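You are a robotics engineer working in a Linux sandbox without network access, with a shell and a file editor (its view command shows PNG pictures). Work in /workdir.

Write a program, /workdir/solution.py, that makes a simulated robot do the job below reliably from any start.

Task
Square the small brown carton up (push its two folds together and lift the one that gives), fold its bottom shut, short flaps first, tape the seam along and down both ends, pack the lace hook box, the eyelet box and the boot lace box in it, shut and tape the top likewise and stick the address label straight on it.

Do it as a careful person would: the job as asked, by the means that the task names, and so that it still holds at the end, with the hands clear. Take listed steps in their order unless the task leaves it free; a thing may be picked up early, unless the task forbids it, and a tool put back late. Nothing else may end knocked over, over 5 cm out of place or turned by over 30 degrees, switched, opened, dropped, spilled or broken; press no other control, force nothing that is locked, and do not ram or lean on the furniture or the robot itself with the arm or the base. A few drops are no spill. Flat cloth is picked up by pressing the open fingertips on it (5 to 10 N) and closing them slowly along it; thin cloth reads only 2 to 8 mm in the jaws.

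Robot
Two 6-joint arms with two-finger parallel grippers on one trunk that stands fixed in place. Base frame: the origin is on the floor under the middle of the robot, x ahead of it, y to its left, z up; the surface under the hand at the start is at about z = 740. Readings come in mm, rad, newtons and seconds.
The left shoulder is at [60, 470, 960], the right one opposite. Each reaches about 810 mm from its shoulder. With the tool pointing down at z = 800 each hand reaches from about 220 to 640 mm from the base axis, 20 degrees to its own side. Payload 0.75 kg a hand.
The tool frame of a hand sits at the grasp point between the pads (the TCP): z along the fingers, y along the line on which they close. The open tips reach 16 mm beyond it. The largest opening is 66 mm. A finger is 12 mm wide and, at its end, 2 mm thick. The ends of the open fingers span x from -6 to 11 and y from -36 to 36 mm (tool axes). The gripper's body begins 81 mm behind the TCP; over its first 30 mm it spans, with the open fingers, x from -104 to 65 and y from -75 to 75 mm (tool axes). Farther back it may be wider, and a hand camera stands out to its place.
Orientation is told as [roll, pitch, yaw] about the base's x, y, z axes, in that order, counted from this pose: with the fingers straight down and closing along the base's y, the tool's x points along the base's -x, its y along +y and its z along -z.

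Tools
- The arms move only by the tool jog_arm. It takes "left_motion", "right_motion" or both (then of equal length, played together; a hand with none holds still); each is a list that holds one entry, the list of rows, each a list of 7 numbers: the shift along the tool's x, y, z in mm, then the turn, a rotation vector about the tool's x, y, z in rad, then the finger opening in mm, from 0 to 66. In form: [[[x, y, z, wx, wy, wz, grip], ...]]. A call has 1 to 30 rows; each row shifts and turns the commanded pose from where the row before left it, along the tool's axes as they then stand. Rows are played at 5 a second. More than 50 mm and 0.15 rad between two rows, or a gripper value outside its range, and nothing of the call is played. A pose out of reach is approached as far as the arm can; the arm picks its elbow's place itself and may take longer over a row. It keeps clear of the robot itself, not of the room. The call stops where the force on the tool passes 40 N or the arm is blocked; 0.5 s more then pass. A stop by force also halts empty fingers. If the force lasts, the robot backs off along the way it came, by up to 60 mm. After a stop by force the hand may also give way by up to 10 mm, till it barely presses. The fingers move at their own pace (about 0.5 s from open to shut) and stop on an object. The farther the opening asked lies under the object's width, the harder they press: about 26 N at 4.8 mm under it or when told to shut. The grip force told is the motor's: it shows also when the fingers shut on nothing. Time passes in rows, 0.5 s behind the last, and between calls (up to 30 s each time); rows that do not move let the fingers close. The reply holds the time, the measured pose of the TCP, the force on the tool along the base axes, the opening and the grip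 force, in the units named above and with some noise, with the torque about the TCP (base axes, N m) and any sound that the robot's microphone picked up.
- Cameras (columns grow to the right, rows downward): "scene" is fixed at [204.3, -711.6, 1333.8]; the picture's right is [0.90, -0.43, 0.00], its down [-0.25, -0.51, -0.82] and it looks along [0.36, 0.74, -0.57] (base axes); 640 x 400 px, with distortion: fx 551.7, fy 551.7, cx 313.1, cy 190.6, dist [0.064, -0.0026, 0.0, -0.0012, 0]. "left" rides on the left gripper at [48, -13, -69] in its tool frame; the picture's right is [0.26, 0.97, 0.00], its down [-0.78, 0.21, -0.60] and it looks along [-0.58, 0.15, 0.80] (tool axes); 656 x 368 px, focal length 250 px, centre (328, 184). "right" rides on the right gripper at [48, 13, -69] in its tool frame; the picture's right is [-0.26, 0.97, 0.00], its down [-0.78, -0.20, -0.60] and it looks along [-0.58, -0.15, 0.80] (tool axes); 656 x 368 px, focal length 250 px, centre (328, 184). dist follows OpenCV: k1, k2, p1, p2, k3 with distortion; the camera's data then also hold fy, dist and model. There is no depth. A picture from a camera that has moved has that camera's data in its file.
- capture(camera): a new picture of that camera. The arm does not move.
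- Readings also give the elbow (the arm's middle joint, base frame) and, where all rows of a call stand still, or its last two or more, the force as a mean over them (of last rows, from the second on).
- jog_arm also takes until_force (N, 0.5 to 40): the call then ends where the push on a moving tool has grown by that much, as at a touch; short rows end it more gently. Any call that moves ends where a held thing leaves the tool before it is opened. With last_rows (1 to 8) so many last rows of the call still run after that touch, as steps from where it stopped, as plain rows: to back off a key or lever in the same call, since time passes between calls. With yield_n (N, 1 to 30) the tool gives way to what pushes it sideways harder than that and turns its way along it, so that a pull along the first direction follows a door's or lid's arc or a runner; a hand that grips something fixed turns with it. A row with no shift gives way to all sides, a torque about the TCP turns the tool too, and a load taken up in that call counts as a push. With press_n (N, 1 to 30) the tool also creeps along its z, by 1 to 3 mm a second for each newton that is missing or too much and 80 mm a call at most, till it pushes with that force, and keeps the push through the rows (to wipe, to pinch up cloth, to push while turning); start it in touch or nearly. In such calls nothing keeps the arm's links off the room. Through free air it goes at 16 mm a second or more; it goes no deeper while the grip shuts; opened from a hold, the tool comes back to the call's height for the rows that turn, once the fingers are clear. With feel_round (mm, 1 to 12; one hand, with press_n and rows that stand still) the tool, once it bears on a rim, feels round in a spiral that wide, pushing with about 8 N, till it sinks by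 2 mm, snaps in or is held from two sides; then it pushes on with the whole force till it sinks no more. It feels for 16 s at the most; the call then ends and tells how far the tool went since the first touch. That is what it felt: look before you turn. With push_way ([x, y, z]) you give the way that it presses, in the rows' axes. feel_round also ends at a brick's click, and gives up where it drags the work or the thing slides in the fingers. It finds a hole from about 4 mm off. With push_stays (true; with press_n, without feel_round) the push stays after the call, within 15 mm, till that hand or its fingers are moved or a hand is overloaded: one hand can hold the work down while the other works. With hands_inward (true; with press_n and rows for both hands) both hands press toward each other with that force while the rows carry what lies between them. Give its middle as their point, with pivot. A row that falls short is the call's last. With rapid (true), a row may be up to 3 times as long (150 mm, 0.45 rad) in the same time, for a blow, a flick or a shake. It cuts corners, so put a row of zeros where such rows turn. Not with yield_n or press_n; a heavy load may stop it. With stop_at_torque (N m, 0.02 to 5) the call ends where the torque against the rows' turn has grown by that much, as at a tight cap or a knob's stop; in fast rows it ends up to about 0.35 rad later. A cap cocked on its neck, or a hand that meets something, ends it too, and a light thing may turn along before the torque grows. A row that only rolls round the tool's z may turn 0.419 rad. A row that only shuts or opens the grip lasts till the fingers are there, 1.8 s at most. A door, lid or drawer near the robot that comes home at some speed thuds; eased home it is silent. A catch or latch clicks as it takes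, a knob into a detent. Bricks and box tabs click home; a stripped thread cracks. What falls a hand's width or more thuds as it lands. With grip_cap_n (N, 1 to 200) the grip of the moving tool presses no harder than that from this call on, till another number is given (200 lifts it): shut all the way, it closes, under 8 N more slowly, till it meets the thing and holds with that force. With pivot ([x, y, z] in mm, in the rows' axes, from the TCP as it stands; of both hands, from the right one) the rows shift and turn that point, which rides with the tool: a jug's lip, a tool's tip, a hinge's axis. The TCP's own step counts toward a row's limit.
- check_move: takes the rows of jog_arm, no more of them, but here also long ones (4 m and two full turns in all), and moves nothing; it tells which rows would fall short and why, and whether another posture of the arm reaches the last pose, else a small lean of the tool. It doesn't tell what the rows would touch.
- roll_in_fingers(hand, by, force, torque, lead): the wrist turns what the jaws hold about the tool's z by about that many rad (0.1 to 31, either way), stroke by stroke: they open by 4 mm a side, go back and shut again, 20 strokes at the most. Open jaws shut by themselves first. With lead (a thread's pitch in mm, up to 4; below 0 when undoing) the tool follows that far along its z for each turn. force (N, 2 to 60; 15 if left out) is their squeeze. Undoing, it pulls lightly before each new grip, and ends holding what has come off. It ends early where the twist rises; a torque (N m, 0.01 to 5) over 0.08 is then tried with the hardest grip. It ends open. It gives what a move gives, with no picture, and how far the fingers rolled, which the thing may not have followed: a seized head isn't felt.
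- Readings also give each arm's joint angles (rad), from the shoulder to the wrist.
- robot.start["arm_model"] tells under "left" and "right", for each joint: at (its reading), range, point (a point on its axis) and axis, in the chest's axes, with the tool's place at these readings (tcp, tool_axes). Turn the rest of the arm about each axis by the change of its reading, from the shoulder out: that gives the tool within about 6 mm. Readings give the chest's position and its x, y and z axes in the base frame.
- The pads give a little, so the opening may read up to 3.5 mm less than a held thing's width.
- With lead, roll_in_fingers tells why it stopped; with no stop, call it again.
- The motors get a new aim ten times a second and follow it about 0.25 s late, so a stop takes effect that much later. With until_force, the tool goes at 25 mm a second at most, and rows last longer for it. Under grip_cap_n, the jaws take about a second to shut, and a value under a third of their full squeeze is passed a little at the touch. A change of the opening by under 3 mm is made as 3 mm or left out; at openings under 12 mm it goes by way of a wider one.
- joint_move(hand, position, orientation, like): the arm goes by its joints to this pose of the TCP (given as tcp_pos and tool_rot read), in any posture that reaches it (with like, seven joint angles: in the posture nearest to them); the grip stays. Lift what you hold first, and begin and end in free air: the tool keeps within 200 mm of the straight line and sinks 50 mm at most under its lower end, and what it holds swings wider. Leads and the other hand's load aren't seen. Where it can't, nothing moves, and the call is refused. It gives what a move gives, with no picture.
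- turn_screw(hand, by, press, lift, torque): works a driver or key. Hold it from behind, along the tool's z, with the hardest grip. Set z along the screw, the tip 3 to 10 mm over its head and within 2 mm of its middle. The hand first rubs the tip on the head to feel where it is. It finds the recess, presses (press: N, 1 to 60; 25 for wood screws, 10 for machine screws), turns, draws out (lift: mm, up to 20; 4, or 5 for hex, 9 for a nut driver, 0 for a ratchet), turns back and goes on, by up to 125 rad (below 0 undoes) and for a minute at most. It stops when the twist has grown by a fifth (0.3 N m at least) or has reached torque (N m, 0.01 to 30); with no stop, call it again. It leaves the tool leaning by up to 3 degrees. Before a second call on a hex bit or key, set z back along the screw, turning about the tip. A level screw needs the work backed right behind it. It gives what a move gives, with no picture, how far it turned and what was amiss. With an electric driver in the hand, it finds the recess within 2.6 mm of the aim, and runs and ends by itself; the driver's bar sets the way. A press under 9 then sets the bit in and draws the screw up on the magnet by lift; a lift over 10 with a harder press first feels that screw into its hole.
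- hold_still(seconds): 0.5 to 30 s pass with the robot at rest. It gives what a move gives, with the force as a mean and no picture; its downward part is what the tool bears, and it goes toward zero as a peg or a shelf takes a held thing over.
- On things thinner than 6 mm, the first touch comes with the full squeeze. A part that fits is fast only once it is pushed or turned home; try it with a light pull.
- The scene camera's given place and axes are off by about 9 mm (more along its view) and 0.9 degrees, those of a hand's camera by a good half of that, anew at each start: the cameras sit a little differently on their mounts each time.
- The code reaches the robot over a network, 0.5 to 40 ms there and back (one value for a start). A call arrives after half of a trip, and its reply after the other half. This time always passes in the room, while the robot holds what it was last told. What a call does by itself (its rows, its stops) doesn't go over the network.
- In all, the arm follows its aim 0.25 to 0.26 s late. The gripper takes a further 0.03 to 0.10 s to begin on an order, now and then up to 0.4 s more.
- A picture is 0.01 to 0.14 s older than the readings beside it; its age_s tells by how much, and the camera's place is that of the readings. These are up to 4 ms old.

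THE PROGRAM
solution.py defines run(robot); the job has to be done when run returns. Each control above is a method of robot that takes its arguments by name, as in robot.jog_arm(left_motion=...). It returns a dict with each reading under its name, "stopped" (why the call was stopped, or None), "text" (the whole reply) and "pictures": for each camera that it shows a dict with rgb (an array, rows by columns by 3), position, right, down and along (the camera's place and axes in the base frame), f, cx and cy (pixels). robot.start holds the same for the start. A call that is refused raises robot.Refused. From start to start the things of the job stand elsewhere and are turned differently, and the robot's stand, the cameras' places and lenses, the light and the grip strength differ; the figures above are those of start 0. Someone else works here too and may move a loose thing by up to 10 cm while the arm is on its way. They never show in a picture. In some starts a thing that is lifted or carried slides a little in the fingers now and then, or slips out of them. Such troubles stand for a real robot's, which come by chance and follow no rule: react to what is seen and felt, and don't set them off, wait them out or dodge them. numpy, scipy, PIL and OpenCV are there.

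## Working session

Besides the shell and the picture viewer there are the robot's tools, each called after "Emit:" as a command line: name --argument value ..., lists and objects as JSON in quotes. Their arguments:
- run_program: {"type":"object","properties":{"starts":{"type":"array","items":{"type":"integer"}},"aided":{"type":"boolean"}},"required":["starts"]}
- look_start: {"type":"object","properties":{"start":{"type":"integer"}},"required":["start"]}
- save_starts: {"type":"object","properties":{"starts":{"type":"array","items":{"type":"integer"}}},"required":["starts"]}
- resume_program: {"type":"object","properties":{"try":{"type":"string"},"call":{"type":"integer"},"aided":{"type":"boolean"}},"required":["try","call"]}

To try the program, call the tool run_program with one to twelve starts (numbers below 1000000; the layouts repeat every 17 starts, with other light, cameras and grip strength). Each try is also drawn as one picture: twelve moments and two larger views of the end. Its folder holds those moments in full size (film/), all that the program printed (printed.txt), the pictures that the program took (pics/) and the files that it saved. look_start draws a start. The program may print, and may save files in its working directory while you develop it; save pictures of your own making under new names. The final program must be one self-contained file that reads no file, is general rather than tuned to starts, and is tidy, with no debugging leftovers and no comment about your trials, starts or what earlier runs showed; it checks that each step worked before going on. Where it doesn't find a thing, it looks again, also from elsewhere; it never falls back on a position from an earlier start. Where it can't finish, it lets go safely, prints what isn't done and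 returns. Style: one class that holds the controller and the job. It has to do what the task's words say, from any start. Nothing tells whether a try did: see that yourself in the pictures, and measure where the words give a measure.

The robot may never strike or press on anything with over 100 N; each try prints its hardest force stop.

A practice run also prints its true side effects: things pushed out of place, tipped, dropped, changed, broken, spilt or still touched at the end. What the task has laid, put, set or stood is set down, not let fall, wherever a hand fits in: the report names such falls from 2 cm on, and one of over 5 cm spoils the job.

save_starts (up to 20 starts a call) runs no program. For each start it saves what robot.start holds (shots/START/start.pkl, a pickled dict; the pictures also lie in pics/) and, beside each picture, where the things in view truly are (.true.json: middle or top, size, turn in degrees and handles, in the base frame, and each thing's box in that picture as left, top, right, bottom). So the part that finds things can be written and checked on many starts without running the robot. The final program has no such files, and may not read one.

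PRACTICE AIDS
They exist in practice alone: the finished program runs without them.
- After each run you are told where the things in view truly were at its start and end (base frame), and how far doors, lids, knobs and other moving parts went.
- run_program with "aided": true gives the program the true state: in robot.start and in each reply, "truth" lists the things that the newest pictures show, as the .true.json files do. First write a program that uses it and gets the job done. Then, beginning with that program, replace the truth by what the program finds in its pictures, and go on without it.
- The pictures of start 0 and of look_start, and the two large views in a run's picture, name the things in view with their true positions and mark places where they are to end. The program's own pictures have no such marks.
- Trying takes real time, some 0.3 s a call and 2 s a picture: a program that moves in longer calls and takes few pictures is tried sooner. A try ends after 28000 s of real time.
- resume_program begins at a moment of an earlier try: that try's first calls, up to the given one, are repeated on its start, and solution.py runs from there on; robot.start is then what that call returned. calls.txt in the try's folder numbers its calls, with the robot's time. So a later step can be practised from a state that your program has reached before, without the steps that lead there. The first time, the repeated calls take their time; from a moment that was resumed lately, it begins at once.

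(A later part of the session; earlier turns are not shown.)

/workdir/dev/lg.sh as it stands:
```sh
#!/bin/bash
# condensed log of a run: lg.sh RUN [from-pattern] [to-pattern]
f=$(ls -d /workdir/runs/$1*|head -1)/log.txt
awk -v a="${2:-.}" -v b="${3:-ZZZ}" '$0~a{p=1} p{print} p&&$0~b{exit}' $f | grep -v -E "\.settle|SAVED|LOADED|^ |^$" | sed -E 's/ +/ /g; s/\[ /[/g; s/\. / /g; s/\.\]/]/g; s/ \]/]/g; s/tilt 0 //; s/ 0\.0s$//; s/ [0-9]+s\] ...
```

```bash
cd /workdir && cat src/10_head.py
```

```text
"""Square up, shut, tape, fill and label the small brown carton.

Lengths are in mm and forces in N. Joint angles are in rad, all other angles in degrees. A pose is a tuple
(position, axes) or (position, axes, force that the tool is to exert), in the base frame.
"""
from contextlib import contextmanager, suppress
from functools import partial
from itertools import product
from types import SimpleNamespace as Record

import cv2
import numpy as np
from scipy.ndimage import map_coordinates
from scipy.optimize import least_squares
from scipy.spatial.transform import Rotation

X, Y, Z = np.eye(3)
UPRIGHT = np.c_[X, Z, -Y]
TABLE = 740.0

# The arms: shoulder, upper arm, forearm and hand, with six joints each.
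SIDE = {'left': -1, 'right': 1}
UPPER_ARM, ELBOW_OFFSET, FOREARM, HAND = np.hypot(300, 60), np.arctan2(60, 300), 300.0, 200.0
JOINT_LOW = np.array([-3.054, -1.815, 0.035, -3.054, -1.8326, -3.054])
JOINT_HIGH = np.array([1.75, 1.2217, 3.1067, 3.054, 2.199, 3.054])
JOINT_STEP = np.array([0.08, 0.08, 0.08, 0.13, 0.13, 0.14])
STIFFNESS = np.array([280, 240, 350, 55, 120, 14.0])  # N m per rad
FRICTION = np.array([3.3, 9, 8, 4.4, 5, 3.4]) / 1000  # rad by which a moving joint trails
SAG = np.array([0, 2.8, 1.4, 8, 2.5, 0]) / 1000  # rad per N m of the arm's own weight
DOWN = np.diag([-1.0, 1, -1])
FINGERTIP = np.array([3, 0, 17.0])

# Spheres (x, y, z, radius) in tool axes that cover a finger and the rest of the hand.
FINGER_SPHERES = np.array([[3, 2, 12, 6], [2, 4, 0, 9], [1, 6, -15, 13], [0, 6, -32, 19], [0, 6, -52, 25]], float)
HAND_SPHERES = np.array([[0, y, -85, 21] for y in (-58, -30, 0, 30, 58)] + [
    [54, 12, -82, 16], [54, -12, -82, 16], [32, 0, -98, 19], [-55, 0, -118, 25], [-92, 8, -119, 29],
    [-92, -8, -119, 29], [-10, 0, -120, 35], [-10, 0, -157, 35]], float)

# Places (middle, half size) that the arms keep out of: table, own base and mast, leaflet and wall.
ROOM = [((400, 0, TABLE - 200), (900, 1500, 200)), ((-40, 0, 650), (200, 900, 192)), ((-200, 0, 1200), (220, 200, 600)),
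        ((820, -190, 900), (200, 230, 200)), ((920, 0, 1000), (200, 1500, 600))]

# Colours as (log red/green, log blue/green), counted from those of the green mat.
COLOURS = {'mat': [(0, 0)], 'card': [(0.42, -0.175)], 'white': [(0.21, 0.16)], 'red': [(1.15, 0.03)],
           'amber': [(0.54, -0.45), (0.66, -0.75)], 'yellow': [(0.44, -1.15), (0.42, -0.75)], 'green': [(-0.32, -0.36)],
           'blue': [(-0.12, 0.58)], 'cloth': [(0.85, -0.3)]}

# The carton's half length, half width and half height between its creases, its flaps and its card.
LONG, SHORT, HIGH, FLAP, CARD = 100.0, 70.0, 50.5, 70.0, 3.5
GOODS = {'lace hook box': ('blue', (80, 50, 35)), 'eyelet box': ('yellow', (70, 50, 32)),
         'boot lace box': ('green', (115, 44, 30))}
# Where the carton is best worked on (x, y, yaw), and how far it may be placed off that.
FOLDING_SPOT, BOTTOM_SPOT, TOP_SPOT, TURNED_YAW = (350, -185, 92), (369, -180, 35), (364, -180, 53), 25
SHIFTS = sorted((np.hypot(x, y) / 12 + abs(yaw) / 4, (x, y, yaw))
                for x, y, yaw in product(range(-120, 121, 10), range(-120, 121, 10), (0, 4, -4, 8, -8)))
RIGHTMOST_SPOT, BOARD_SHIFT = (370, -200, 43), 38
BOARD, LABEL, FEEDER = (140, 250, 9), (114, 76, 0.4), (118, 120, 75)

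# Where the goods go in the carton (see by_carton), their lean on the way in, and the grasp's dip and offset.
STOWAGE = {'lace hook box': Record(along=-32, across=17, depth=94.5, lean=10, grasp=(66, 20)),
           'eyelet box': Record(along=33, across=19, depth=94.5, lean=-10, grasp=(66, 18)),
           'boot lace box': Record(along=0, across=0, depth=60.5, lean=0, grasp=(76, 22))}
PASSING_GRASPS = [(heading, dip, beyond, depth) for dip, beyond, depth in ((70, 0, 2), (55, 0, 2), (45, -15, 4), (36, -22, 6))
                  for heading in (0, 180)]
PASSING_SPOTS = sorted(product(range(260, 440, 20), range(-100, 120, 20), (0, -30, 30, -60, 60)),
                       key=lambda spot: abs(spot[0] - 300) / 8 + abs(spot[1] + 20) + abs(spot[2]) / 2)
LABEL_GRASPS = list(product((40, 30, 48, 0, 15), (20, 28), (90, -90)))

# How each hand folds a flap: which one, how far aside, and choices for its dip (at first, at last) and its roll.
SHORT_PUSHERS = {'right': (3, 0, [(35, 42), (50, 55)], (180, 0)), 'left': (1, 0, [(35, 42)], (0, 180))}
LONG_PUSHERS = {'right': (0, 10, [(45, 55), (58, 66)], (180, 0)), 'left': (2, 28, [(38, 36)], (0,))}

# Where the left hand holds the shut flaps (see holding): astride the seam, and beside it.
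ON_SEAM, BY_SEAM = (-52, -2, 0, -25), (0, 55, 0, 0)

# How a short flap is folded: the opening, and the leading fingertip's place inside and above the flap's crease.
FOLDING = [(12, -34, 53), (21, 4, 56), (36, 26, 49), (51, 42, 35), (66, 52, 17)]
STRADDLING = 66, 53, -31

# Ways to set the hands at the lying carton, in order of liking.
STOPS = [*product((0, 15, -15, 30, -30), (46, 50, 54), (90, -90)), (45, 46, -90), (-45, 46, 90)]
ROLLS = [(90,), (-90,)]
CLAMP_ROLLS = 0, -12, -24, 30, 55
RAISINGS = list(product((0, 20, -20, 35), (12, 20, 27)))

# The tape gun in its own axes: x from handle to nose, z along the axle of the roll.
GUN_ROLL, GUN_ROLLER, GUN_GRIP = np.array([33.5, 7, 0]), np.array([141.5, -50.5, 0]), np.array([-77, -17.5, -3])
GUN_WEIGHT, GUN_DROOP = 4.9, 7.1
GUN_PUSH, GUN_TWIST = 8, 7  # a firm push of the roller on a wall, and how far that twists the gun in the fingers
FAR_STARTS = (78, -45), (75, -45), (72, -45), (69, -36)  # the gun's pitch, and the roller's height from the top
NEAR_PITCHES = 38, 40, 41.5
PRESSINGS = [(0.45, 0), (0.6, 0), (0.75, 0), (0.9, 0), (1.05, 0), (1.2, 0), (1.1, 13), (1.1, -13), (1.1, -30), (1.1, 30),
             (1.5, 0), (1.5, 13), (1.5, -13)]  # how firmly the roller is pressed on, and how far aside of its aim
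WALL = LONG + CARD + 12  # from the carton's middle to the roller's axle, with the roller on an end wall


# ---------------------------------------------------------------------------------------------------- geometry

def unit(v):
    return np.asarray(v, float) / np.linalg.norm(v)


def level(azimuth):
    """The level direction at this angle from x."""
    return np.array([np.cos(np.radians(azimuth)), np.sin(np.radians(azimuth)), 0])


def bearing(v):
    return np.degrees(np.arctan2(v[1], v[0]))


def wrap(angle, period=360):
    return (angle + period / 2) % period - period / 2


def blend(a, b, angle):
    """The direction a, turned by the angle toward b."""
    return a * np.cos(np.radians(angle)) + b * np.sin(np.radians(angle))


def spin(axis, rad):
    """Rotations about base axis 0, 1 or 2, for one angle or an array of them."""
    i, j = (axis + 1) % 3, (axis + 2) % 3
    m = np.zeros(np.shape(rad) + (3, 3))
    m[..., axis, axis] = 1
    m[..., i, i] = m[..., j, j] = np.cos(rad)
    m[..., j, i], m[..., i, j] = np.sin(rad), -np.sin(rad)
    return m


def turn(vector):
    """The rotation with this rotation vector."""
    return Rotation.from_rotvec(np.radians(vector)).as_matrix()


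def yawed(angle):
    return spin(2, np.radians(angle))


def rotvec(axes):
    return Rotation.from_matrix(axes).as_rotvec()


def frame(z, x):
    """Tool axes with this z, and with x as near to the given direction as can be."""
    y = unit(np.cross(z, x))
    return np.c_[np.cross(y, unit(z)), y, unit(z)]


def pointing(azimuth, dip, roll=0):
    """Tool axes that point this way and this far under level; at roll 0 the hand's camera is underneath."""
    return yawed(azimuth) @ spin(1, np.radians(dip - 90)) @ DOWN @ yawed(roll)


def tip_at(point, axes, tip=FINGERTIP):
    """The pose that puts a point of the tool at a point of the room."""
    return point - axes @ tip, axes


def shifted(pose, by):
    return (pose[0] + by, *pose[1:])


def relative(place, pose):
    """A pose, told in the axes of a place."""
    return place[1].T @ (pose[0] - place[0]), place[1].T @ pose[1]


def absolute(place, pose):
    """A pose that is told in the axes of a place, told in the base frame."""
    return place[0] + place[1] @ pose[0], place[1] @ pose[1]


def between(a, b, step=25, twist=7):
    """Poses on the straight way from a to b, without a."""
    w = rotvec(b[1] @ a[1].T)
    n = int(max(np.linalg.norm(b[0] - a[0]) / step, np.degrees(np.linalg.norm(w)) / twist)) + 1
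    return divide(a, b, n)


def divide(a, b, n):
    t = np.arange(1, n + 1)[:, None] / n
    return list(zip(a[0] + (b[0] - a[0]) * t, Rotation.from_rotvec(rotvec(b[1] @ a[1].T) * t).as_matrix() @ a[1]))


# -------------------------------------------------------------------------------------------------- kinematics

def other(hand):
    return 'left' if hand == 'right' else 'right'


def shoulder(hand):
    return np.array([60, -470.0 * SIDE[hand], 960])


def chain(hand, q):
    """Where the links are at joint angles q (one set or many)."""
    s, q = SIDE[hand], np.asarray(q).T
    waist = spin(2, s * q[0])
    fore = waist @ spin(1, q[1] + q[2])
    rolled = fore @ spin(2, s * q[3])
    axes = rolled @ spin(1, q[4]) @ spin(2, s * q[5])
    elbow = shoulder(hand) + UPPER_ARM * (waist @ spin(1, q[1] + ELBOW_OFFSET))[..., 2]
    wrist = elbow + FOREARM * fore[..., 2]
    hinges = [s * waist[..., 2], waist[..., 1], waist[..., 1], s * fore[..., 2], rolled[..., 1], s * axes[..., 2]]
    return Record(tcp=wrist + HAND * axes[..., 2], axes=axes, elbow=elbow, wrist=wrist, hinges=np.array(hinges))


def forward(hand, q):
    links = chain(hand, q)
    return links.tcp, links.axes


def jacobian(hand, q, point=None):
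    """How each joint shifts a point that rides on the tool, and turns the tool."""
    links = chain(hand, q)
    pivots = np.array([shoulder(hand)] * 2 + [links.elbow] + [links.wrist] * 3)
    return np.c_[np.cross(links.hinges, (links.tcp if point is None else point) - pivots), links.hinges].T


def inverse(hand, poses, bend):
    """Joint angles along the poses, with the wrist bent to this side (1 or -1); NaN where they are too far."""
    s, axes = SIDE[hand], np.array([pose[1] for pose in poses])
    d = np.array([pose[0] for pose in poses]) - HAND * axes[..., 2] - shoulder(hand)
    cosine = ((d ** 2).sum(1) - UPPER_ARM ** 2 - FOREARM ** 2) / (2 * UPPER_ARM * FOREARM)
    elbow = np.arccos(np.where(np.abs(cosine) <= 1, cosine, np.nan))
    waist = np.arctan2(d[:, 1], d[:, 0])
    upper = (np.arctan2(np.hypot(d[:, 0], d[:, 1]), d[:, 2])
             - np.arctan2(FOREARM * np.sin(elbow), UPPER_ARM + FOREARM * np.cos(elbow)))
    m = (spin(2, waist) @ spin(1, upper + elbow)).transpose(0, 2, 1) @ axes
    first = np.unwrap(np.arctan2(bend * m[:, 1, 2], bend * m[:, 0, 2]))
    last = np.unwrap(np.arctan2(bend * m[:, 2, 1], -bend * m[:, 2, 0]))
    return np.c_[s * waist, upper - ELBOW_OFFSET, elbow + ELBOW_OFFSET, s * first,
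                 bend * np.arccos(np.clip(m[:, 2, 2], -1, 1)), s * last]


def row_count(a, b):
    """How many rows it takes from joint angles a to b."""
    return np.abs((b - a) / JOINT_STEP).max(-1)


def joint_line(a, b):
    """Small joint steps from a to b; the rolling joints rest while the wrist is so straight that poses can't steer them."""
    fine = np.linspace(a, b, 60)
    share = np.cumsum(np.clip(np.abs(fine[:, 4]) / 0.15 - 1.5, 1e-6, 1))
    fine[:, 3::2] = a[3::2] + np.outer((share - share[0]) / np.ptp(share), (b - a)[3::2])
    done = np.r_[0, row_count(fine[:-1], fine[1:]).cumsum()]
    marks = np.linspace(0, done[-1], int(done[-1]) + 2)[1:]
    return np.stack([np.interp(marks, done, angles) for angles in fine.T], 1)


def give(hand, q, sense, loads):
    """How far beyond q to aim the soft joints, for friction in this sense, weight, and loads (point, force)."""
    links = chain(hand, q)

    def torque(point, force):
        return jacobian(hand, q, point)[:3].T @ force / 1000

    weight = torque(links.wrist + links.axes @ [-15, 0, 90], 9 * Z)
    weight[:3] += torque((links.elbow + links.wrist) / 2, 9 * Z)[:3]
    weight[:2] += torque((links.elbow + shoulder(hand)) / 2, 8 * Z)[:2]
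    friction = FRICTION + [0, 0.0013 * abs(weight[1]), 0, 0, 0, 0]
    load = sum(torque(links.tcp + links.axes @ point, force) for point, force in loads)
    return sense * friction + weight * SAG + load / STIFFNESS


# ------------------------------------------------------------------------- shapes: lists of convex sets of points

CORNERS = np.array(list(product((0, 1), repeat=3)), float)


def brick(low, high):
    return low + CORNERS * np.subtract(high, low)


def block(size, shift=0):
    """A box that stands on the origin, or this far along x from it."""
    return brick((shift - size[0] / 2, -size[1] / 2, 0), (shift + size[0] / 2, size[1] / 2, size[2]))


def drum(middle, radius, low, high):
    return np.array([middle + radius * level(a) + Z * z for a in range(0, 360, 15) for z in (low, high)])


def placed(parts, origin, axes):
    return [origin + part @ axes.T for part in parts]


def dots(parts):
    """Points spread over the edges and faces of the parts."""
    points = np.vstack([(part[:, None] * t + part * (1 - t)).reshape(-1, 3) for part in parts for t in (0.25, 0.5)])
    return points[np.unique(np.round(points / 12) @ [1e6, 1e3, 1], return_index=True)[1]]


def gaps(points, boxes):
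    """The distance from each box (middles, half sizes, axes) to each point; below 0 for a point inside it."""
    middles, halves, axes = boxes
    beyond = np.abs(points[..., None, :, :] @ axes - middles[:, None] @ axes) - halves[:, None]
    return np.linalg.norm(np.maximum(beyond, 0), axis=-1) + np.minimum(beyond.max(-1), 0)


def tube(skew, upper, lower):
    """The carton about its middle, long sides along x; flaps are listed from the -y side, anticlockwise."""
    corners = [X * LONG * a + level(skew) * SHORT * b for a, b in ((-1, -1), (1, -1), (1, 1), (-1, 1), (-1, -1))]
    parts = []
    for i, (a, b) in enumerate(zip(corners, corners[1:])):
        along, high = unit(b - a), HIGH - CARD * (i % 2)
        out = np.cross(along, Z)
        parts.append(a - Z * high + CORNERS @ [b - a, out * CARD, Z * 2 * high])
        for up, angle in ((Z, min(upper[i], 90)), (-Z, lower[i])):
            edges = [b - a - 3 * along, blend(up, -out, angle) * FLAP, blend(out, up, angle) * CARD]
            parts.append(a + 1.5 * along + up * high + CORNERS @ edges)
    return parts


def lying_carton(at):
    """at: x, y and yaw of the wall on the table, and the angle to which the carton is open."""
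    angle = np.clip(at[3], 0, 135)
    middle = np.r_[at[:2], TABLE + CARD] + blend(level(at[2]), Z, angle) * SHORT
    return placed(tube(angle, [0] * 4, [0] * 4), middle, yawed(at[2]) @ UPRIGHT)


def upturned_carton(at):
    """at: x, y, yaw, the angle of the corners, and the angles of the four flaps on top; it stands on the others."""
    return placed(tube(at[3], at[4:8], [0] * 4), np.r_[at[:2], TABLE + FLAP + HIGH], yawed(at[2]))


def upright_carton(at):
    return placed(tube(at[3], at[4:8], [90] * 4), np.r_[at[:2], TABLE + CARD + HIGH - 1], yawed(at[2]))


def resting(parts):
    """The shape of a rigid thing that stands level; at: x, y, yaw, z."""
    return lambda at: placed(parts, np.r_[at[:2], at[3]], yawed(at[2]))


GUN_GRASP = GUN_GRIP, pointing(0, 35 - GUN_DROOP)
GUN_BODY = [brick((-153.5, -27.5, -16), (-26, -10, 14)), drum(GUN_ROLL, 52.5, -24, 24),
            brick((-40, -63, -29), (153, 0, 27))]
GUN_OUTLINE = [np.vstack([GUN_BODY[1], drum(GUN_ROLLER, 12, -24, 24)]), brick((-40, -45, -29), (141, 0, -26))]
```

```bash
cd /workdir && grep -n "=====" runs/098_start197/log.txt | head -30; W=220 dev/lg.sh 098_start197 400 610 | cut -c1-230 | head -150
```

```text
1:[0 0s] ===== survey
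14:[84 209s] ===== room
16:[85 210s] ===== square
51:[131 325s] ===== stand
69:[155 375s] ===== short
81:[176 428s] ===== crease1
115:[221 544s] ===== shift1
137:[248 589s] ===== tape1
224:[339 749s] ===== turn
245:[366 810s] ===== shift2
266:[392 850s] ===== pack0
309:[440 929s] ===== pack1
359:[496 1016s] ===== pack2
387:[527 1064s] ===== crease2
443:[599 1227s] ===== tape2
456:[630 1298s] ===== tape2
474:[674 1401s] ===== tape2
490:[708 1475s] ===== tape2
505:[741 1548s] ===== tape2
[96] measure carton [36, 37] from [400 -180 -111 2] to [397.6 -175.5 -111.2 2.9] sup 0.93 sh 0.99 TRUE [380 -164 742] -114.0 W 2.0 {}
[96] choose left (15, 46, 90) room 26 [42 50 63 -132 -49 9]
[99] measure carton [38] from [397.6 -175.5 -111.2 2.9] to [399.5 -174.5 -111.5 2] sup 1.00 sh 1.00 TRUE [394 -178 742] -112.0 W 2.0 {}
[99] choose right (90,) room 58 [-3 -7 146 39 40 -12]
[102] measure carton [39, 40] from [399.5 -174.5 -111.5 2] to [399 -176.1 -111.1 2] sup 0.87 sh 0.99 TRUE [394 -178 742] -112.0 W 2.0 {}
[103] .open_carton:1207 L tip[438 -72.4 753.9] m[-1.7 -1 0.2] F[-13 15 6] R tip[315.7 -393.9 765.3] m[0.7 0.3 0] F[0 -1 5] TRUE [394 -178 742] -112.0 W 2.0 {}
[107] .open_carton:1209 L tip[439.7 -68.7 739.9] m[0.7 4.7 -1.9] F[-15 18 12] 
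[108] .open_carton:1210 L tip[437.8 -78.9 740.3] m[1.6 1.9 1.5] F[-16 16 6] 
[109] .break_open:1162 R tip[313.7 -395.2 748.7] m[-1.6 -1.8 0.2] F[-12 -4 29] 
[110] .break_open:1171 R tip[313.6 -392.2 755.8] m[-2.1 0.2 -1.4] F[1 -1 -8] 
[111] .squeeze:1166 L tip[436.8 -81.7 740.2] m[0.7 -1 1.4] F[-11 16 10] R tip[321.7 -382.9 758.8] m[2.8 1.1 1.6] F[-6 -4 2] TRUE [393 -179 742] -112.0 W 2.0 {}
[112] .squeeze:1166 L tip[437 -81.4 740.4] m[0.9 -0.6 1.5] F[-10 29 11] R tip[325.1 -381.9 759.3] m[5.7 0.5 2.1] F[-12 -16 3] w42.3 g7.4 TRUE [394 -179 742] -111.0 W 2.1 {}
[113] .squeeze:1166 L tip[437.1 -81.4 740.3] m[1 -0.6 1.4] F[-6 25 10] R tip[324.7 -375.7 795] m[3 1 1.5] F[-7 -15 -8] w41.9 g5.9 TRUE [393 -179 742] -112.0 W 17.0 {}
[114] .squeeze:1166 L tip[438 -80.9 740.1] m[1.8 -0.2 1.2] F[-6 15 11] R tip[331.8 -357.6 834.6] m[3.2 1.1 1.5] F[-3 -6 -8] w40.7 g2.6 TRUE [394 -178 742] -112.0 W 35.3 {}
[115] .open_carton:1212 L tip[442.8 -77.5 740] m[6.6 3.3 1.1] F[-4 7 5] R tip[332.1 -354.3 831.5] m[0.6 -3.2 -1.3] F[-12 -7 3] w40.6 g1.9 TRUE [396 -174 742] -112.0 W 34.0 {}
[116] .open_carton:1213 R tip[365.8 -264.4 890.4] m[0.1 -1.7 -1.1] F[-11 -7 1] TRUE [395 -174 742] -112.0 W 82.6 {}
[117] .open_carton:1217 R tip[366.1 -265.8 890.1] m[3.4 4.5 6.8] F[2 1 31] w38.6 g0.1 TRUE [395 -174 742] -112.0 W 82.4 {}
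[118] .open_carton:1219 L tip[438.4 -71.8 749.1] m[1.7 3.4 -3.7] F[16 -17 -9] R tip[365.5 -266.3 889.9] m[2.8 4 6.6] F[3 1 30] w38.6 g0.0 TRUE [395 -174 742] -112.0 W 81.8 {}
[120] .open_carton:1221 R tip[409.7 -153.5 852.1] m[2.2 0.3 6.5] F[-10 -10 11] TRUE [396 -173 742] -112.0 W 135.0 {}
[121] .wait 0.0 39.8 0.1 TRUE [399 -170 742] -112.0 W 135.0 {}
[122] .open_carton:1223 R tip[355.7 -286.2 895.1] m[-0.3 1.3 -1.3] F[10 4 -3] TRUE [394 -176 742] -112.0 W 92.2 {}
[123] .open_carton:1225 R tip[355.6 -287.1 934.5] m[-0.5 0.4 -1.9] F[0 1 -8] 
[130] measure carton [41, 42] from [399.6 -174.5 -111.1 90] to [397.4 -171.7 -111.2 91.7] sup 0.88 sh 0.99 TRUE [394 -176 742] -112.0 W 92.2 {}
[131] ===== stand
[131] choose right (0, 27, array([350., -185., 92., 90., 0., 0., 0., 0])) room 24 [85 26 102 -59 85 41]
[134] measure carton [43] from [397.4 -171.7 -111.2 91.7] to [398.5 -172.3 -111.2 91.7] sup 0.95 sh 1.00 TRUE [394 -176 742] -112.0 W 92.2 {}
[135] .stand_up:1288 R tip[275.8 -123.6 892.7] m[-0.4 1.3 0.9] F[-1 3 3] 
[136] .carry_by_flap:1274 R tip[334.5 -146.6 893.8] m[0.5 0.7 -0.9] F[1 13 -7] TRUE [400 -178 742] -112.0 W 91.7 {}
[137] .fingers:513 R tip[337 -146.3 898.1] m[3 1 3.3] F[2 8 -3] w3.2 g33.3 TRUE [406 -179 743] -112.0 tilt 1 W 91.6 {backB: -19}
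[138] .carry_by_flap:1280 R tip[422 -182.2 991.8] m[0.3 0.3 -0.2] F[-14 -10 -7] w2.2 g33.1 TRUE [352.7 -184.4 893] -89.0 tilt 83 W 90.3 {backB: -6}
[139] .set_down:502 R tip[422.6 -182 960.6] m[0.9 0.5 0.6] F[2 2 5] w2.2 g32.9 TRUE [353.7 -184.5 861] -89.0 tilt 83 W 90.2 {backB: -7}
[140] .set_down:505 R tip[422.7 -182 953.1] m[1 0.5 1.1] F[3 3 7] w2.2 g33.1 TRUE [349.7 -184.7 861] -89.0 tilt 87 W 90.0 {backB: -4}
[141] .set_down:505 R tip[423.4 -181.9 949.3] m[1.7 0.6 1.3] F[3 2 6] w2.2 g33.4 TRUE [348.7 -184.9 861] -89.0 tilt 88 W 89.9 {backB: -2}
[142] .set_down:505 R tip[424.1 -181.7 945.9] m[2.4 0.8 1.9] F[3 1 6] w2.2 g32.8 TRUE [347.7 -182.7 861] -88.0 tilt 90 W 89.8 {}
[143] .set_down:505 R tip[424.8 -181.7 944.3] m[3.1 0.8 4.3] F[7 5 16] w2.4 g33.2 
[144] .set_down:505 R tip[425.9 -181.7 944.5] m[4.2 0.8 8.5] F[10 7 21] w2.4 g33.4 TRUE [348.7 -182.7 861] -88.0 tilt 90 W 89.8 {}
[145] .set_down:507 R tip[424.4 -181.5 944.6] m[2.7 1 5.6] F[-3 -2 2] w2.4 g32.2 TRUE [347.7 -182.7 861] -88.0 tilt 90 W 89.8 {}
[146] .fingers:513 R tip[422.8 -182.7 943.1] m[1.1 -0.2 4.1] F[-11 -8 -3] TRUE [347.7 -184 861] -89.0 tilt 90 W 89.8 {backB: -4}
[147] .stand_up:1292 R tip[422.8 -182.7 1015] m[1.1 -0.2 -4] F[-0 -1 -7] 
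[154] measure carton [44, 45, 46] from [350 -185 92 91.7 0 0 0 0] to [353.9 -180.6 91.8 89 -2.5 0.1 -2.5 -3.4] sup 0.82 sh 0.97 TRUE [347.7 -184 861] -89.0 tilt 90 W 89.8 {backB: -4}
[155] ===== short
[155] choose right ((35, 42), 180) room 83 [-6 -3 122 56 79 62]
[156] choose left ((35, 42), 0) room 93 [50 20 89 56 38 -74]
[158] .face_flaps:1386 L tip[349.8 -62.4 958.5] m[-0.4 -0.1 -1] F[-8 13 0] R tip[359.3 -301.7 958.7] m[1.5 0.5 0.4] F[2 -2 6] 
[162] .start_short_flaps:1399 L tip[356.7 -127.8 919.9] m[4.5 0.4 9] F[-4 9 6] R tip[357 -232.9 915.7] m[1.5 0.2 4.9] F[2 -1 8] TRUE [348.7 -184.1 861] -89.0 tilt 90 W 89.7 {leftB: 83, backB: -4, rightB: 87}
[163] .wait 39.9 40.5 0.0 TRUE [348.7 -182.9 861] -88.0 tilt 90 W 89.7 {leftB: 84, backB: -4, rightB: 89}
[164] .start_short_flaps:1401 L tip[353 -105.9 949.9] m[1.4 0.4 -0.8] F[9 -15 -3] R tip[357.6 -256.1 952.3] m[1.3 -1.1 1.6] F[4 2 -6] TRUE [347.7 -183.3 861] -87.0 tilt 90 W 88.3 {leftB: 47, backB: -4, rightB: 50}
[175] measure carton [47, 48, 49] from [353.9 -180.6 91.8 89 -2.5 50 -2.5 50] to [352.6 -181.3 93.8 88.9 -3.8 48.8 0.1 51.2] sup 0.90 sh 0.98 TRUE [347.7 -183.3 861] -87.0 tilt 90 W 88.3 {leftB: 47, backB: -4, rightB: 50
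[176] ===== crease1
[176] choose right (1, 0) room 47 [56 35 47 6 103 -126]
[179] .fold_short_flap:1423 R tip[321.2 -40.8 960] m[-2.2 1.7 -0.5] F[15 20 3] 
[183] .fold_short_flap:1427 R tip[328.7 -76.2 962.7] m[3.1 -0.3 -0.8] F[12 16 3] 
[184] .fold_short_flap:1427 R tip[329.6 -90.7 955.3] m[3.1 -0.3 -1.2] F[12 15 3] 
[185] .fold_short_flap:1427 R tip[330 -98.9 943.3] m[2.9 -0 0.8] F[12 15 2] TRUE [347.7 -183.3 861] -87.0 tilt 90 W 88.3 {leftB: 55, backB: -4, rightB: 50}
[186] .fold_short_flap:1427 R tip[331.2 -102.1 929] m[3.9 -0.8 4.5] F[1 3 7] TRUE [347.7 -189.3 861] -87.0 tilt 90 W 88.3 {leftB: 70, backB: -4, rightB: 50}
[187] .fold_short_flap:1427 R tip[331.2 -102.9 879.5] m[3.8 -0.5 3] F[3 2 8] TRUE [348.7 -189.3 861] -87.0 tilt 90 W 88.3 {leftB: 121, backB: -4, rightB: 50}
[188] .fingers:513 R tip[330.2 -102.4 877.9] m[2.9 -0.1 1.4] F[0 1 7] w19.6 g4.1 TRUE [351.7 -198.9 861] -86.0 tilt 90 W 88.4 {leftB: 151, backB: -4, rightB: 49}
[189] .wait 40.0 19.3 2.4 TRUE [351.7 -198.9 861] -86.0 tilt 90 W 88.4 {leftB: 152, backB: -4, rightB: 49}
[190] .fingers:513 R tip[330.2 -102.6 875.9] m[2.9 -0.2 -0.6] F[-2 -3 3] TRUE [351.7 -198.9 861] -86.0 tilt 90 W 88.4 {leftB: 129, backB: -4, rightB: 49}
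[191] .fold_short_flap:1433 R tip[330.2 -103.2 915.6] m[2.9 -0.8 -0.9] F[-1 -0 -8] TRUE [350.7 -190.4 861] -87.0 tilt 90 W 88.2 {leftB: 92, backB: -4, rightB: 49}
[192] .fold_short_flap:1434 R tip[330.4 -104.3 1005.9] m[3 -1.9 -0.6] F[-1 0 -7] 
[197] measure carton [50, 51] from [352.6 -181.3 93.8 88.9 -3.8 90 0.1 51.2] to [356.5 -186.3 93.7 89.5 -4 90 -2.2 50.4] sup 0.94 sh 0.99 TRUE [350.7 -190.4 861] -87.0 tilt 90 W 88.2 {leftB: 92, backB: -4, rightB: 49}
[197] choose right (1, 0) room 37 [25 -3 102 3 88 -159]
[200] .fold_short_flap:1423 R tip[346.6 -325.4 961] m[1.2 1.8 0.5] F[1 -0 5] 
[204] .fold_short_flap:1427 R tip[343.3 -293.8 965.9] m[-0 -0.1 2.4] F[-10 -6 -4] 
[205] .fold_short_flap:1427 R tip[342.6 -278.9 958.8] m[0.2 0.3 2.3] F[-9 -6 -3] 
[206] .fold_short_flap:1427 R tip[342.4 -271 945.8] m[0.6 -0.2 3.3] F[2 0 6] TRUE [350.7 -190.4 861] -87.0 tilt 90 W 88.2 {leftB: 92, backB: -4, rightB: 52}
[207] .fold_short_flap:1427 R tip[342.6 -266.7 927.8] m[1 1.6 3.3] F[2 2 7] TRUE [350.7 -181.4 861] -87.0 tilt 90 W 88.2 {leftB: 92, backB: -4, rightB: 69}
[208] .fold_short_flap:1427 R tip[343 -265.1 882.1] m[1.4 2.1 5.6] F[2 0 8] TRUE [350.7 -181.4 861] -87.0 tilt 90 W 88.2 {leftB: 92, backB: -4, rightB: 120}
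[209] .fingers:513 R tip[343.1 -265.9 880.4] m[1.5 1.3 3.9] F[3 -1 10] w19.9 g2.8 TRUE [349.7 -176.2 861] -87.0 tilt 90 W 87.6 {leftB: 92, backB: -4, rightB: 148}
[210] .wait 40.0 18.1 2.4 TRUE [349.7 -175.7 861] -87.0 tilt 90 W 87.2 {leftB: 92, backB: -4, rightB: 153}
[211] .fingers:513 R tip[341.7 -266.1 878.6] m[0.1 1.2 2.1] F[-2 -2 4] TRUE [349.7 -175.7 861] -87.0 tilt 90 W 87.2 {leftB: 92, backB: -4, rightB: 128}
[212] .fold_short_flap:1433 R tip[340.8 -265.8 918.2] m[-0.8 1.5 1.7] F[-0 1 -7] TRUE [348.7 -181.4 861] -86.0 tilt 90 W 87.2 {leftB: 92, backB: -4, rightB: 92}
[213] .fold_short_flap:1434 R tip[341.4 -266.5 1007.1] m[-0.2 0.7 0.6] F[0 1 -7] 
[220] measure carton [52, 53, 54] from [356.5 -186.3 93.7 89.5 -4 90 -2.2 90] to [353.4 -178.7 94.9 87.4 -4.4 77.3 2.5 88] sup 0.89 sh 0.98 TRUE [348.7 -181.4 861] -86.0 tilt 90 W 87.2 {leftB: 92, backB: -4, rightB: 92}
[221] ===== shift1
[221] choose right (0,) room 69 [38 28 54 2 101 -57]
[223] measure carton [55] from [353.4 -178.7 94.9 87.4 -4.4 77.3 2.5 88] to [352.6 -178.2 95 86.7 -4.4 90 -12.5 83.4] sup 0.90 sh 1.00 TRUE [348.7 -181.4 861] -86.0 tilt 90 W 87.2 {leftB: 92, backB: -4, rightB: 92}
[224] .carry_by_flap:1274 R tip[425.5 -169 936] m[-0.2 2.9 4.1] F[3 2 5] 
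[228] .fingers:513 R tip[425.6 -172.6 929.7] m[-0.2 -0.7 -2.2] F[5 3 -0] w2.2 g32.7 TRUE [348.7 -181.4 862] -86.0 tilt 90 W 87.2 {leftB: 92, backB: -5, rightB: 92}
[229] .carry_by_flap:1280 R tip[423.1 -249.4 958.8] m[2 0.7 -1.1] F[15 9 2] w2.2 g32.7 TRUE [379.2 -195.3 884] -146.0 tilt 87 W 87.2 {leftB: 92, backB: -7, rightB: 92}
[230] .set_down:502 R tip[423 -249.5 958.8] m[1.9 0.6 -1.1] F[14 8 -0] w2.2 g33.0 
[232] .set_down:505 R tip[421.1 -248.5 955.1] m[0 1.6 3.2] F[4 2 5] w2.2 g33.1 TRUE [378.2 -193.3 880] -146.0 tilt 87 W 87.2 {leftB: 92, backB: -7, rightB: 92}
[233] .set_down:505 R tip[420.3 -248.5 948.8] m[-0.8 1.6 0.9] F[-2 -1 1] w2.2 g32.6 TRUE [377.2 -193.3 874] -146.0 tilt 87 W 87.2 {leftB: 92, backB: -7, rightB: 92}
[234] .set_down:505 R tip[420.5 -248.4 945] m[-0.6 1.7 1.1] F[2 0 5] w2.2 g33.3 TRUE [377.2 -193.3 870] -146.0 tilt 87 W 87.2 {leftB: 92, backB: -7, rightB: 92}
[235] .set_down:505 R tip[420.1 -248.8 941.7] m[-1 1.3 1.8] F[1 1 4] w2.2 g32.9 TRUE [377.2 -194.3 867] -146.0 tilt 87 W 87.2 {leftB: 92, backB: -7, rightB: 92}
[236] .set_down:505 R tip[420.5 -248.7 937.7] m[-0.6 1.5 1.7] F[2 2 5] w2.2 g33.0 TRUE [378.2 -193.3 863] -146.0 tilt 87 W 87.2 {leftB: 92, backB: -7, rightB: 92}
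[237] .set_down:505 R tip[420.4 -248.5 933.6] m[-0.7 1.6 1.6] F[3 1 5] w2.2 g33.3 TRUE [377.2 -193.3 862] -146.0 tilt 88 W 87.2 {leftB: 92, backB: -6, rightB: 92}
[238] .set_down:505 R tip[420.4 -248.7 929.9] m[-0.7 1.4 2] F[4 2 8] w2.2 g33.4 TRUE [375.2 -192.3 862] -146.0 tilt 90 W 87.2 {leftB: 92, backB: -5, rightB: 92}
[239] .fingers:513 R tip[420 -247.9 928.6] m[-1.1 2.2 0.7] F[1 1 5] TRUE [375.2 -191.3 861] -146.0 tilt 90 W 87.2 {leftB: 92, backB: -5, rightB: 92}
[240] .shift_carton:1324 R tip[423.6 -255.8 1008.9] m[-1.1 -0.6 1.2] F[-0 1 -6] 
[247] measure carton [56, 57, 58] from [379 -190 35 86.7 -4.4 90 -12.5 83.4] to [381.1 -189 33.8 87.5 -3.2 90 0.9 82.5] sup 0.91 sh 0.99 TRUE [375.2 -191.3 861] -146.0 tilt 90 W 87.2 {leftB: 92, backB: -5, rightB: 92}
[248] ===== tape1
[252] measure tape gun [59, 60] from [526.8 -488.6 -16.6 769] to [526.2 -488.5 -16.1 769] sup 0.62 sh 0.91 TRUE [514.0, -495.0, 769.0] -18.0 tilt 0
[252] choose right ((45, 55), 180) room 45 [8 25 74 40 101 65]
[253] choose left ((38, 36), 0) room 51 [72 24 80 -27 27 34]
[255] .face_flaps:1386 L tip[307.5 -129.6 956.9] m[-3.6 -0.3 -2.1] F[-5 15 0] R tip[438.7 -258.8 969.1] m[0.5 3.1 2.3] F[3 -0 5] 
[259] .shut_long_flaps:1457 L tip[332.5 -165 956.2] m[-2.5 -0 4.1] F[-11 24 2] R tip[415.9 -228.3 958.9] m[5 -7.2 1.7] F[18 -1 2] TRUE [376.2 -195 861] -147.0 tilt 90 W 87.2 {leftB: 92, frontB: 28, backB: 28, rightB: 92}
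[260] .shut_long_flaps:1463 L tip[328 -154.7 956.8] m[0.1 -0.3 -0.8] F[6 -20 0] R tip[403.3 -208.7 938.2] m[2.3 -2.4 5.7] F[14 1 6] TRUE [376.4 -193.8 861] -147.0 tilt 90 W 87.4 {leftB: 92, frontB: 17, backB: 61, rightB:
```

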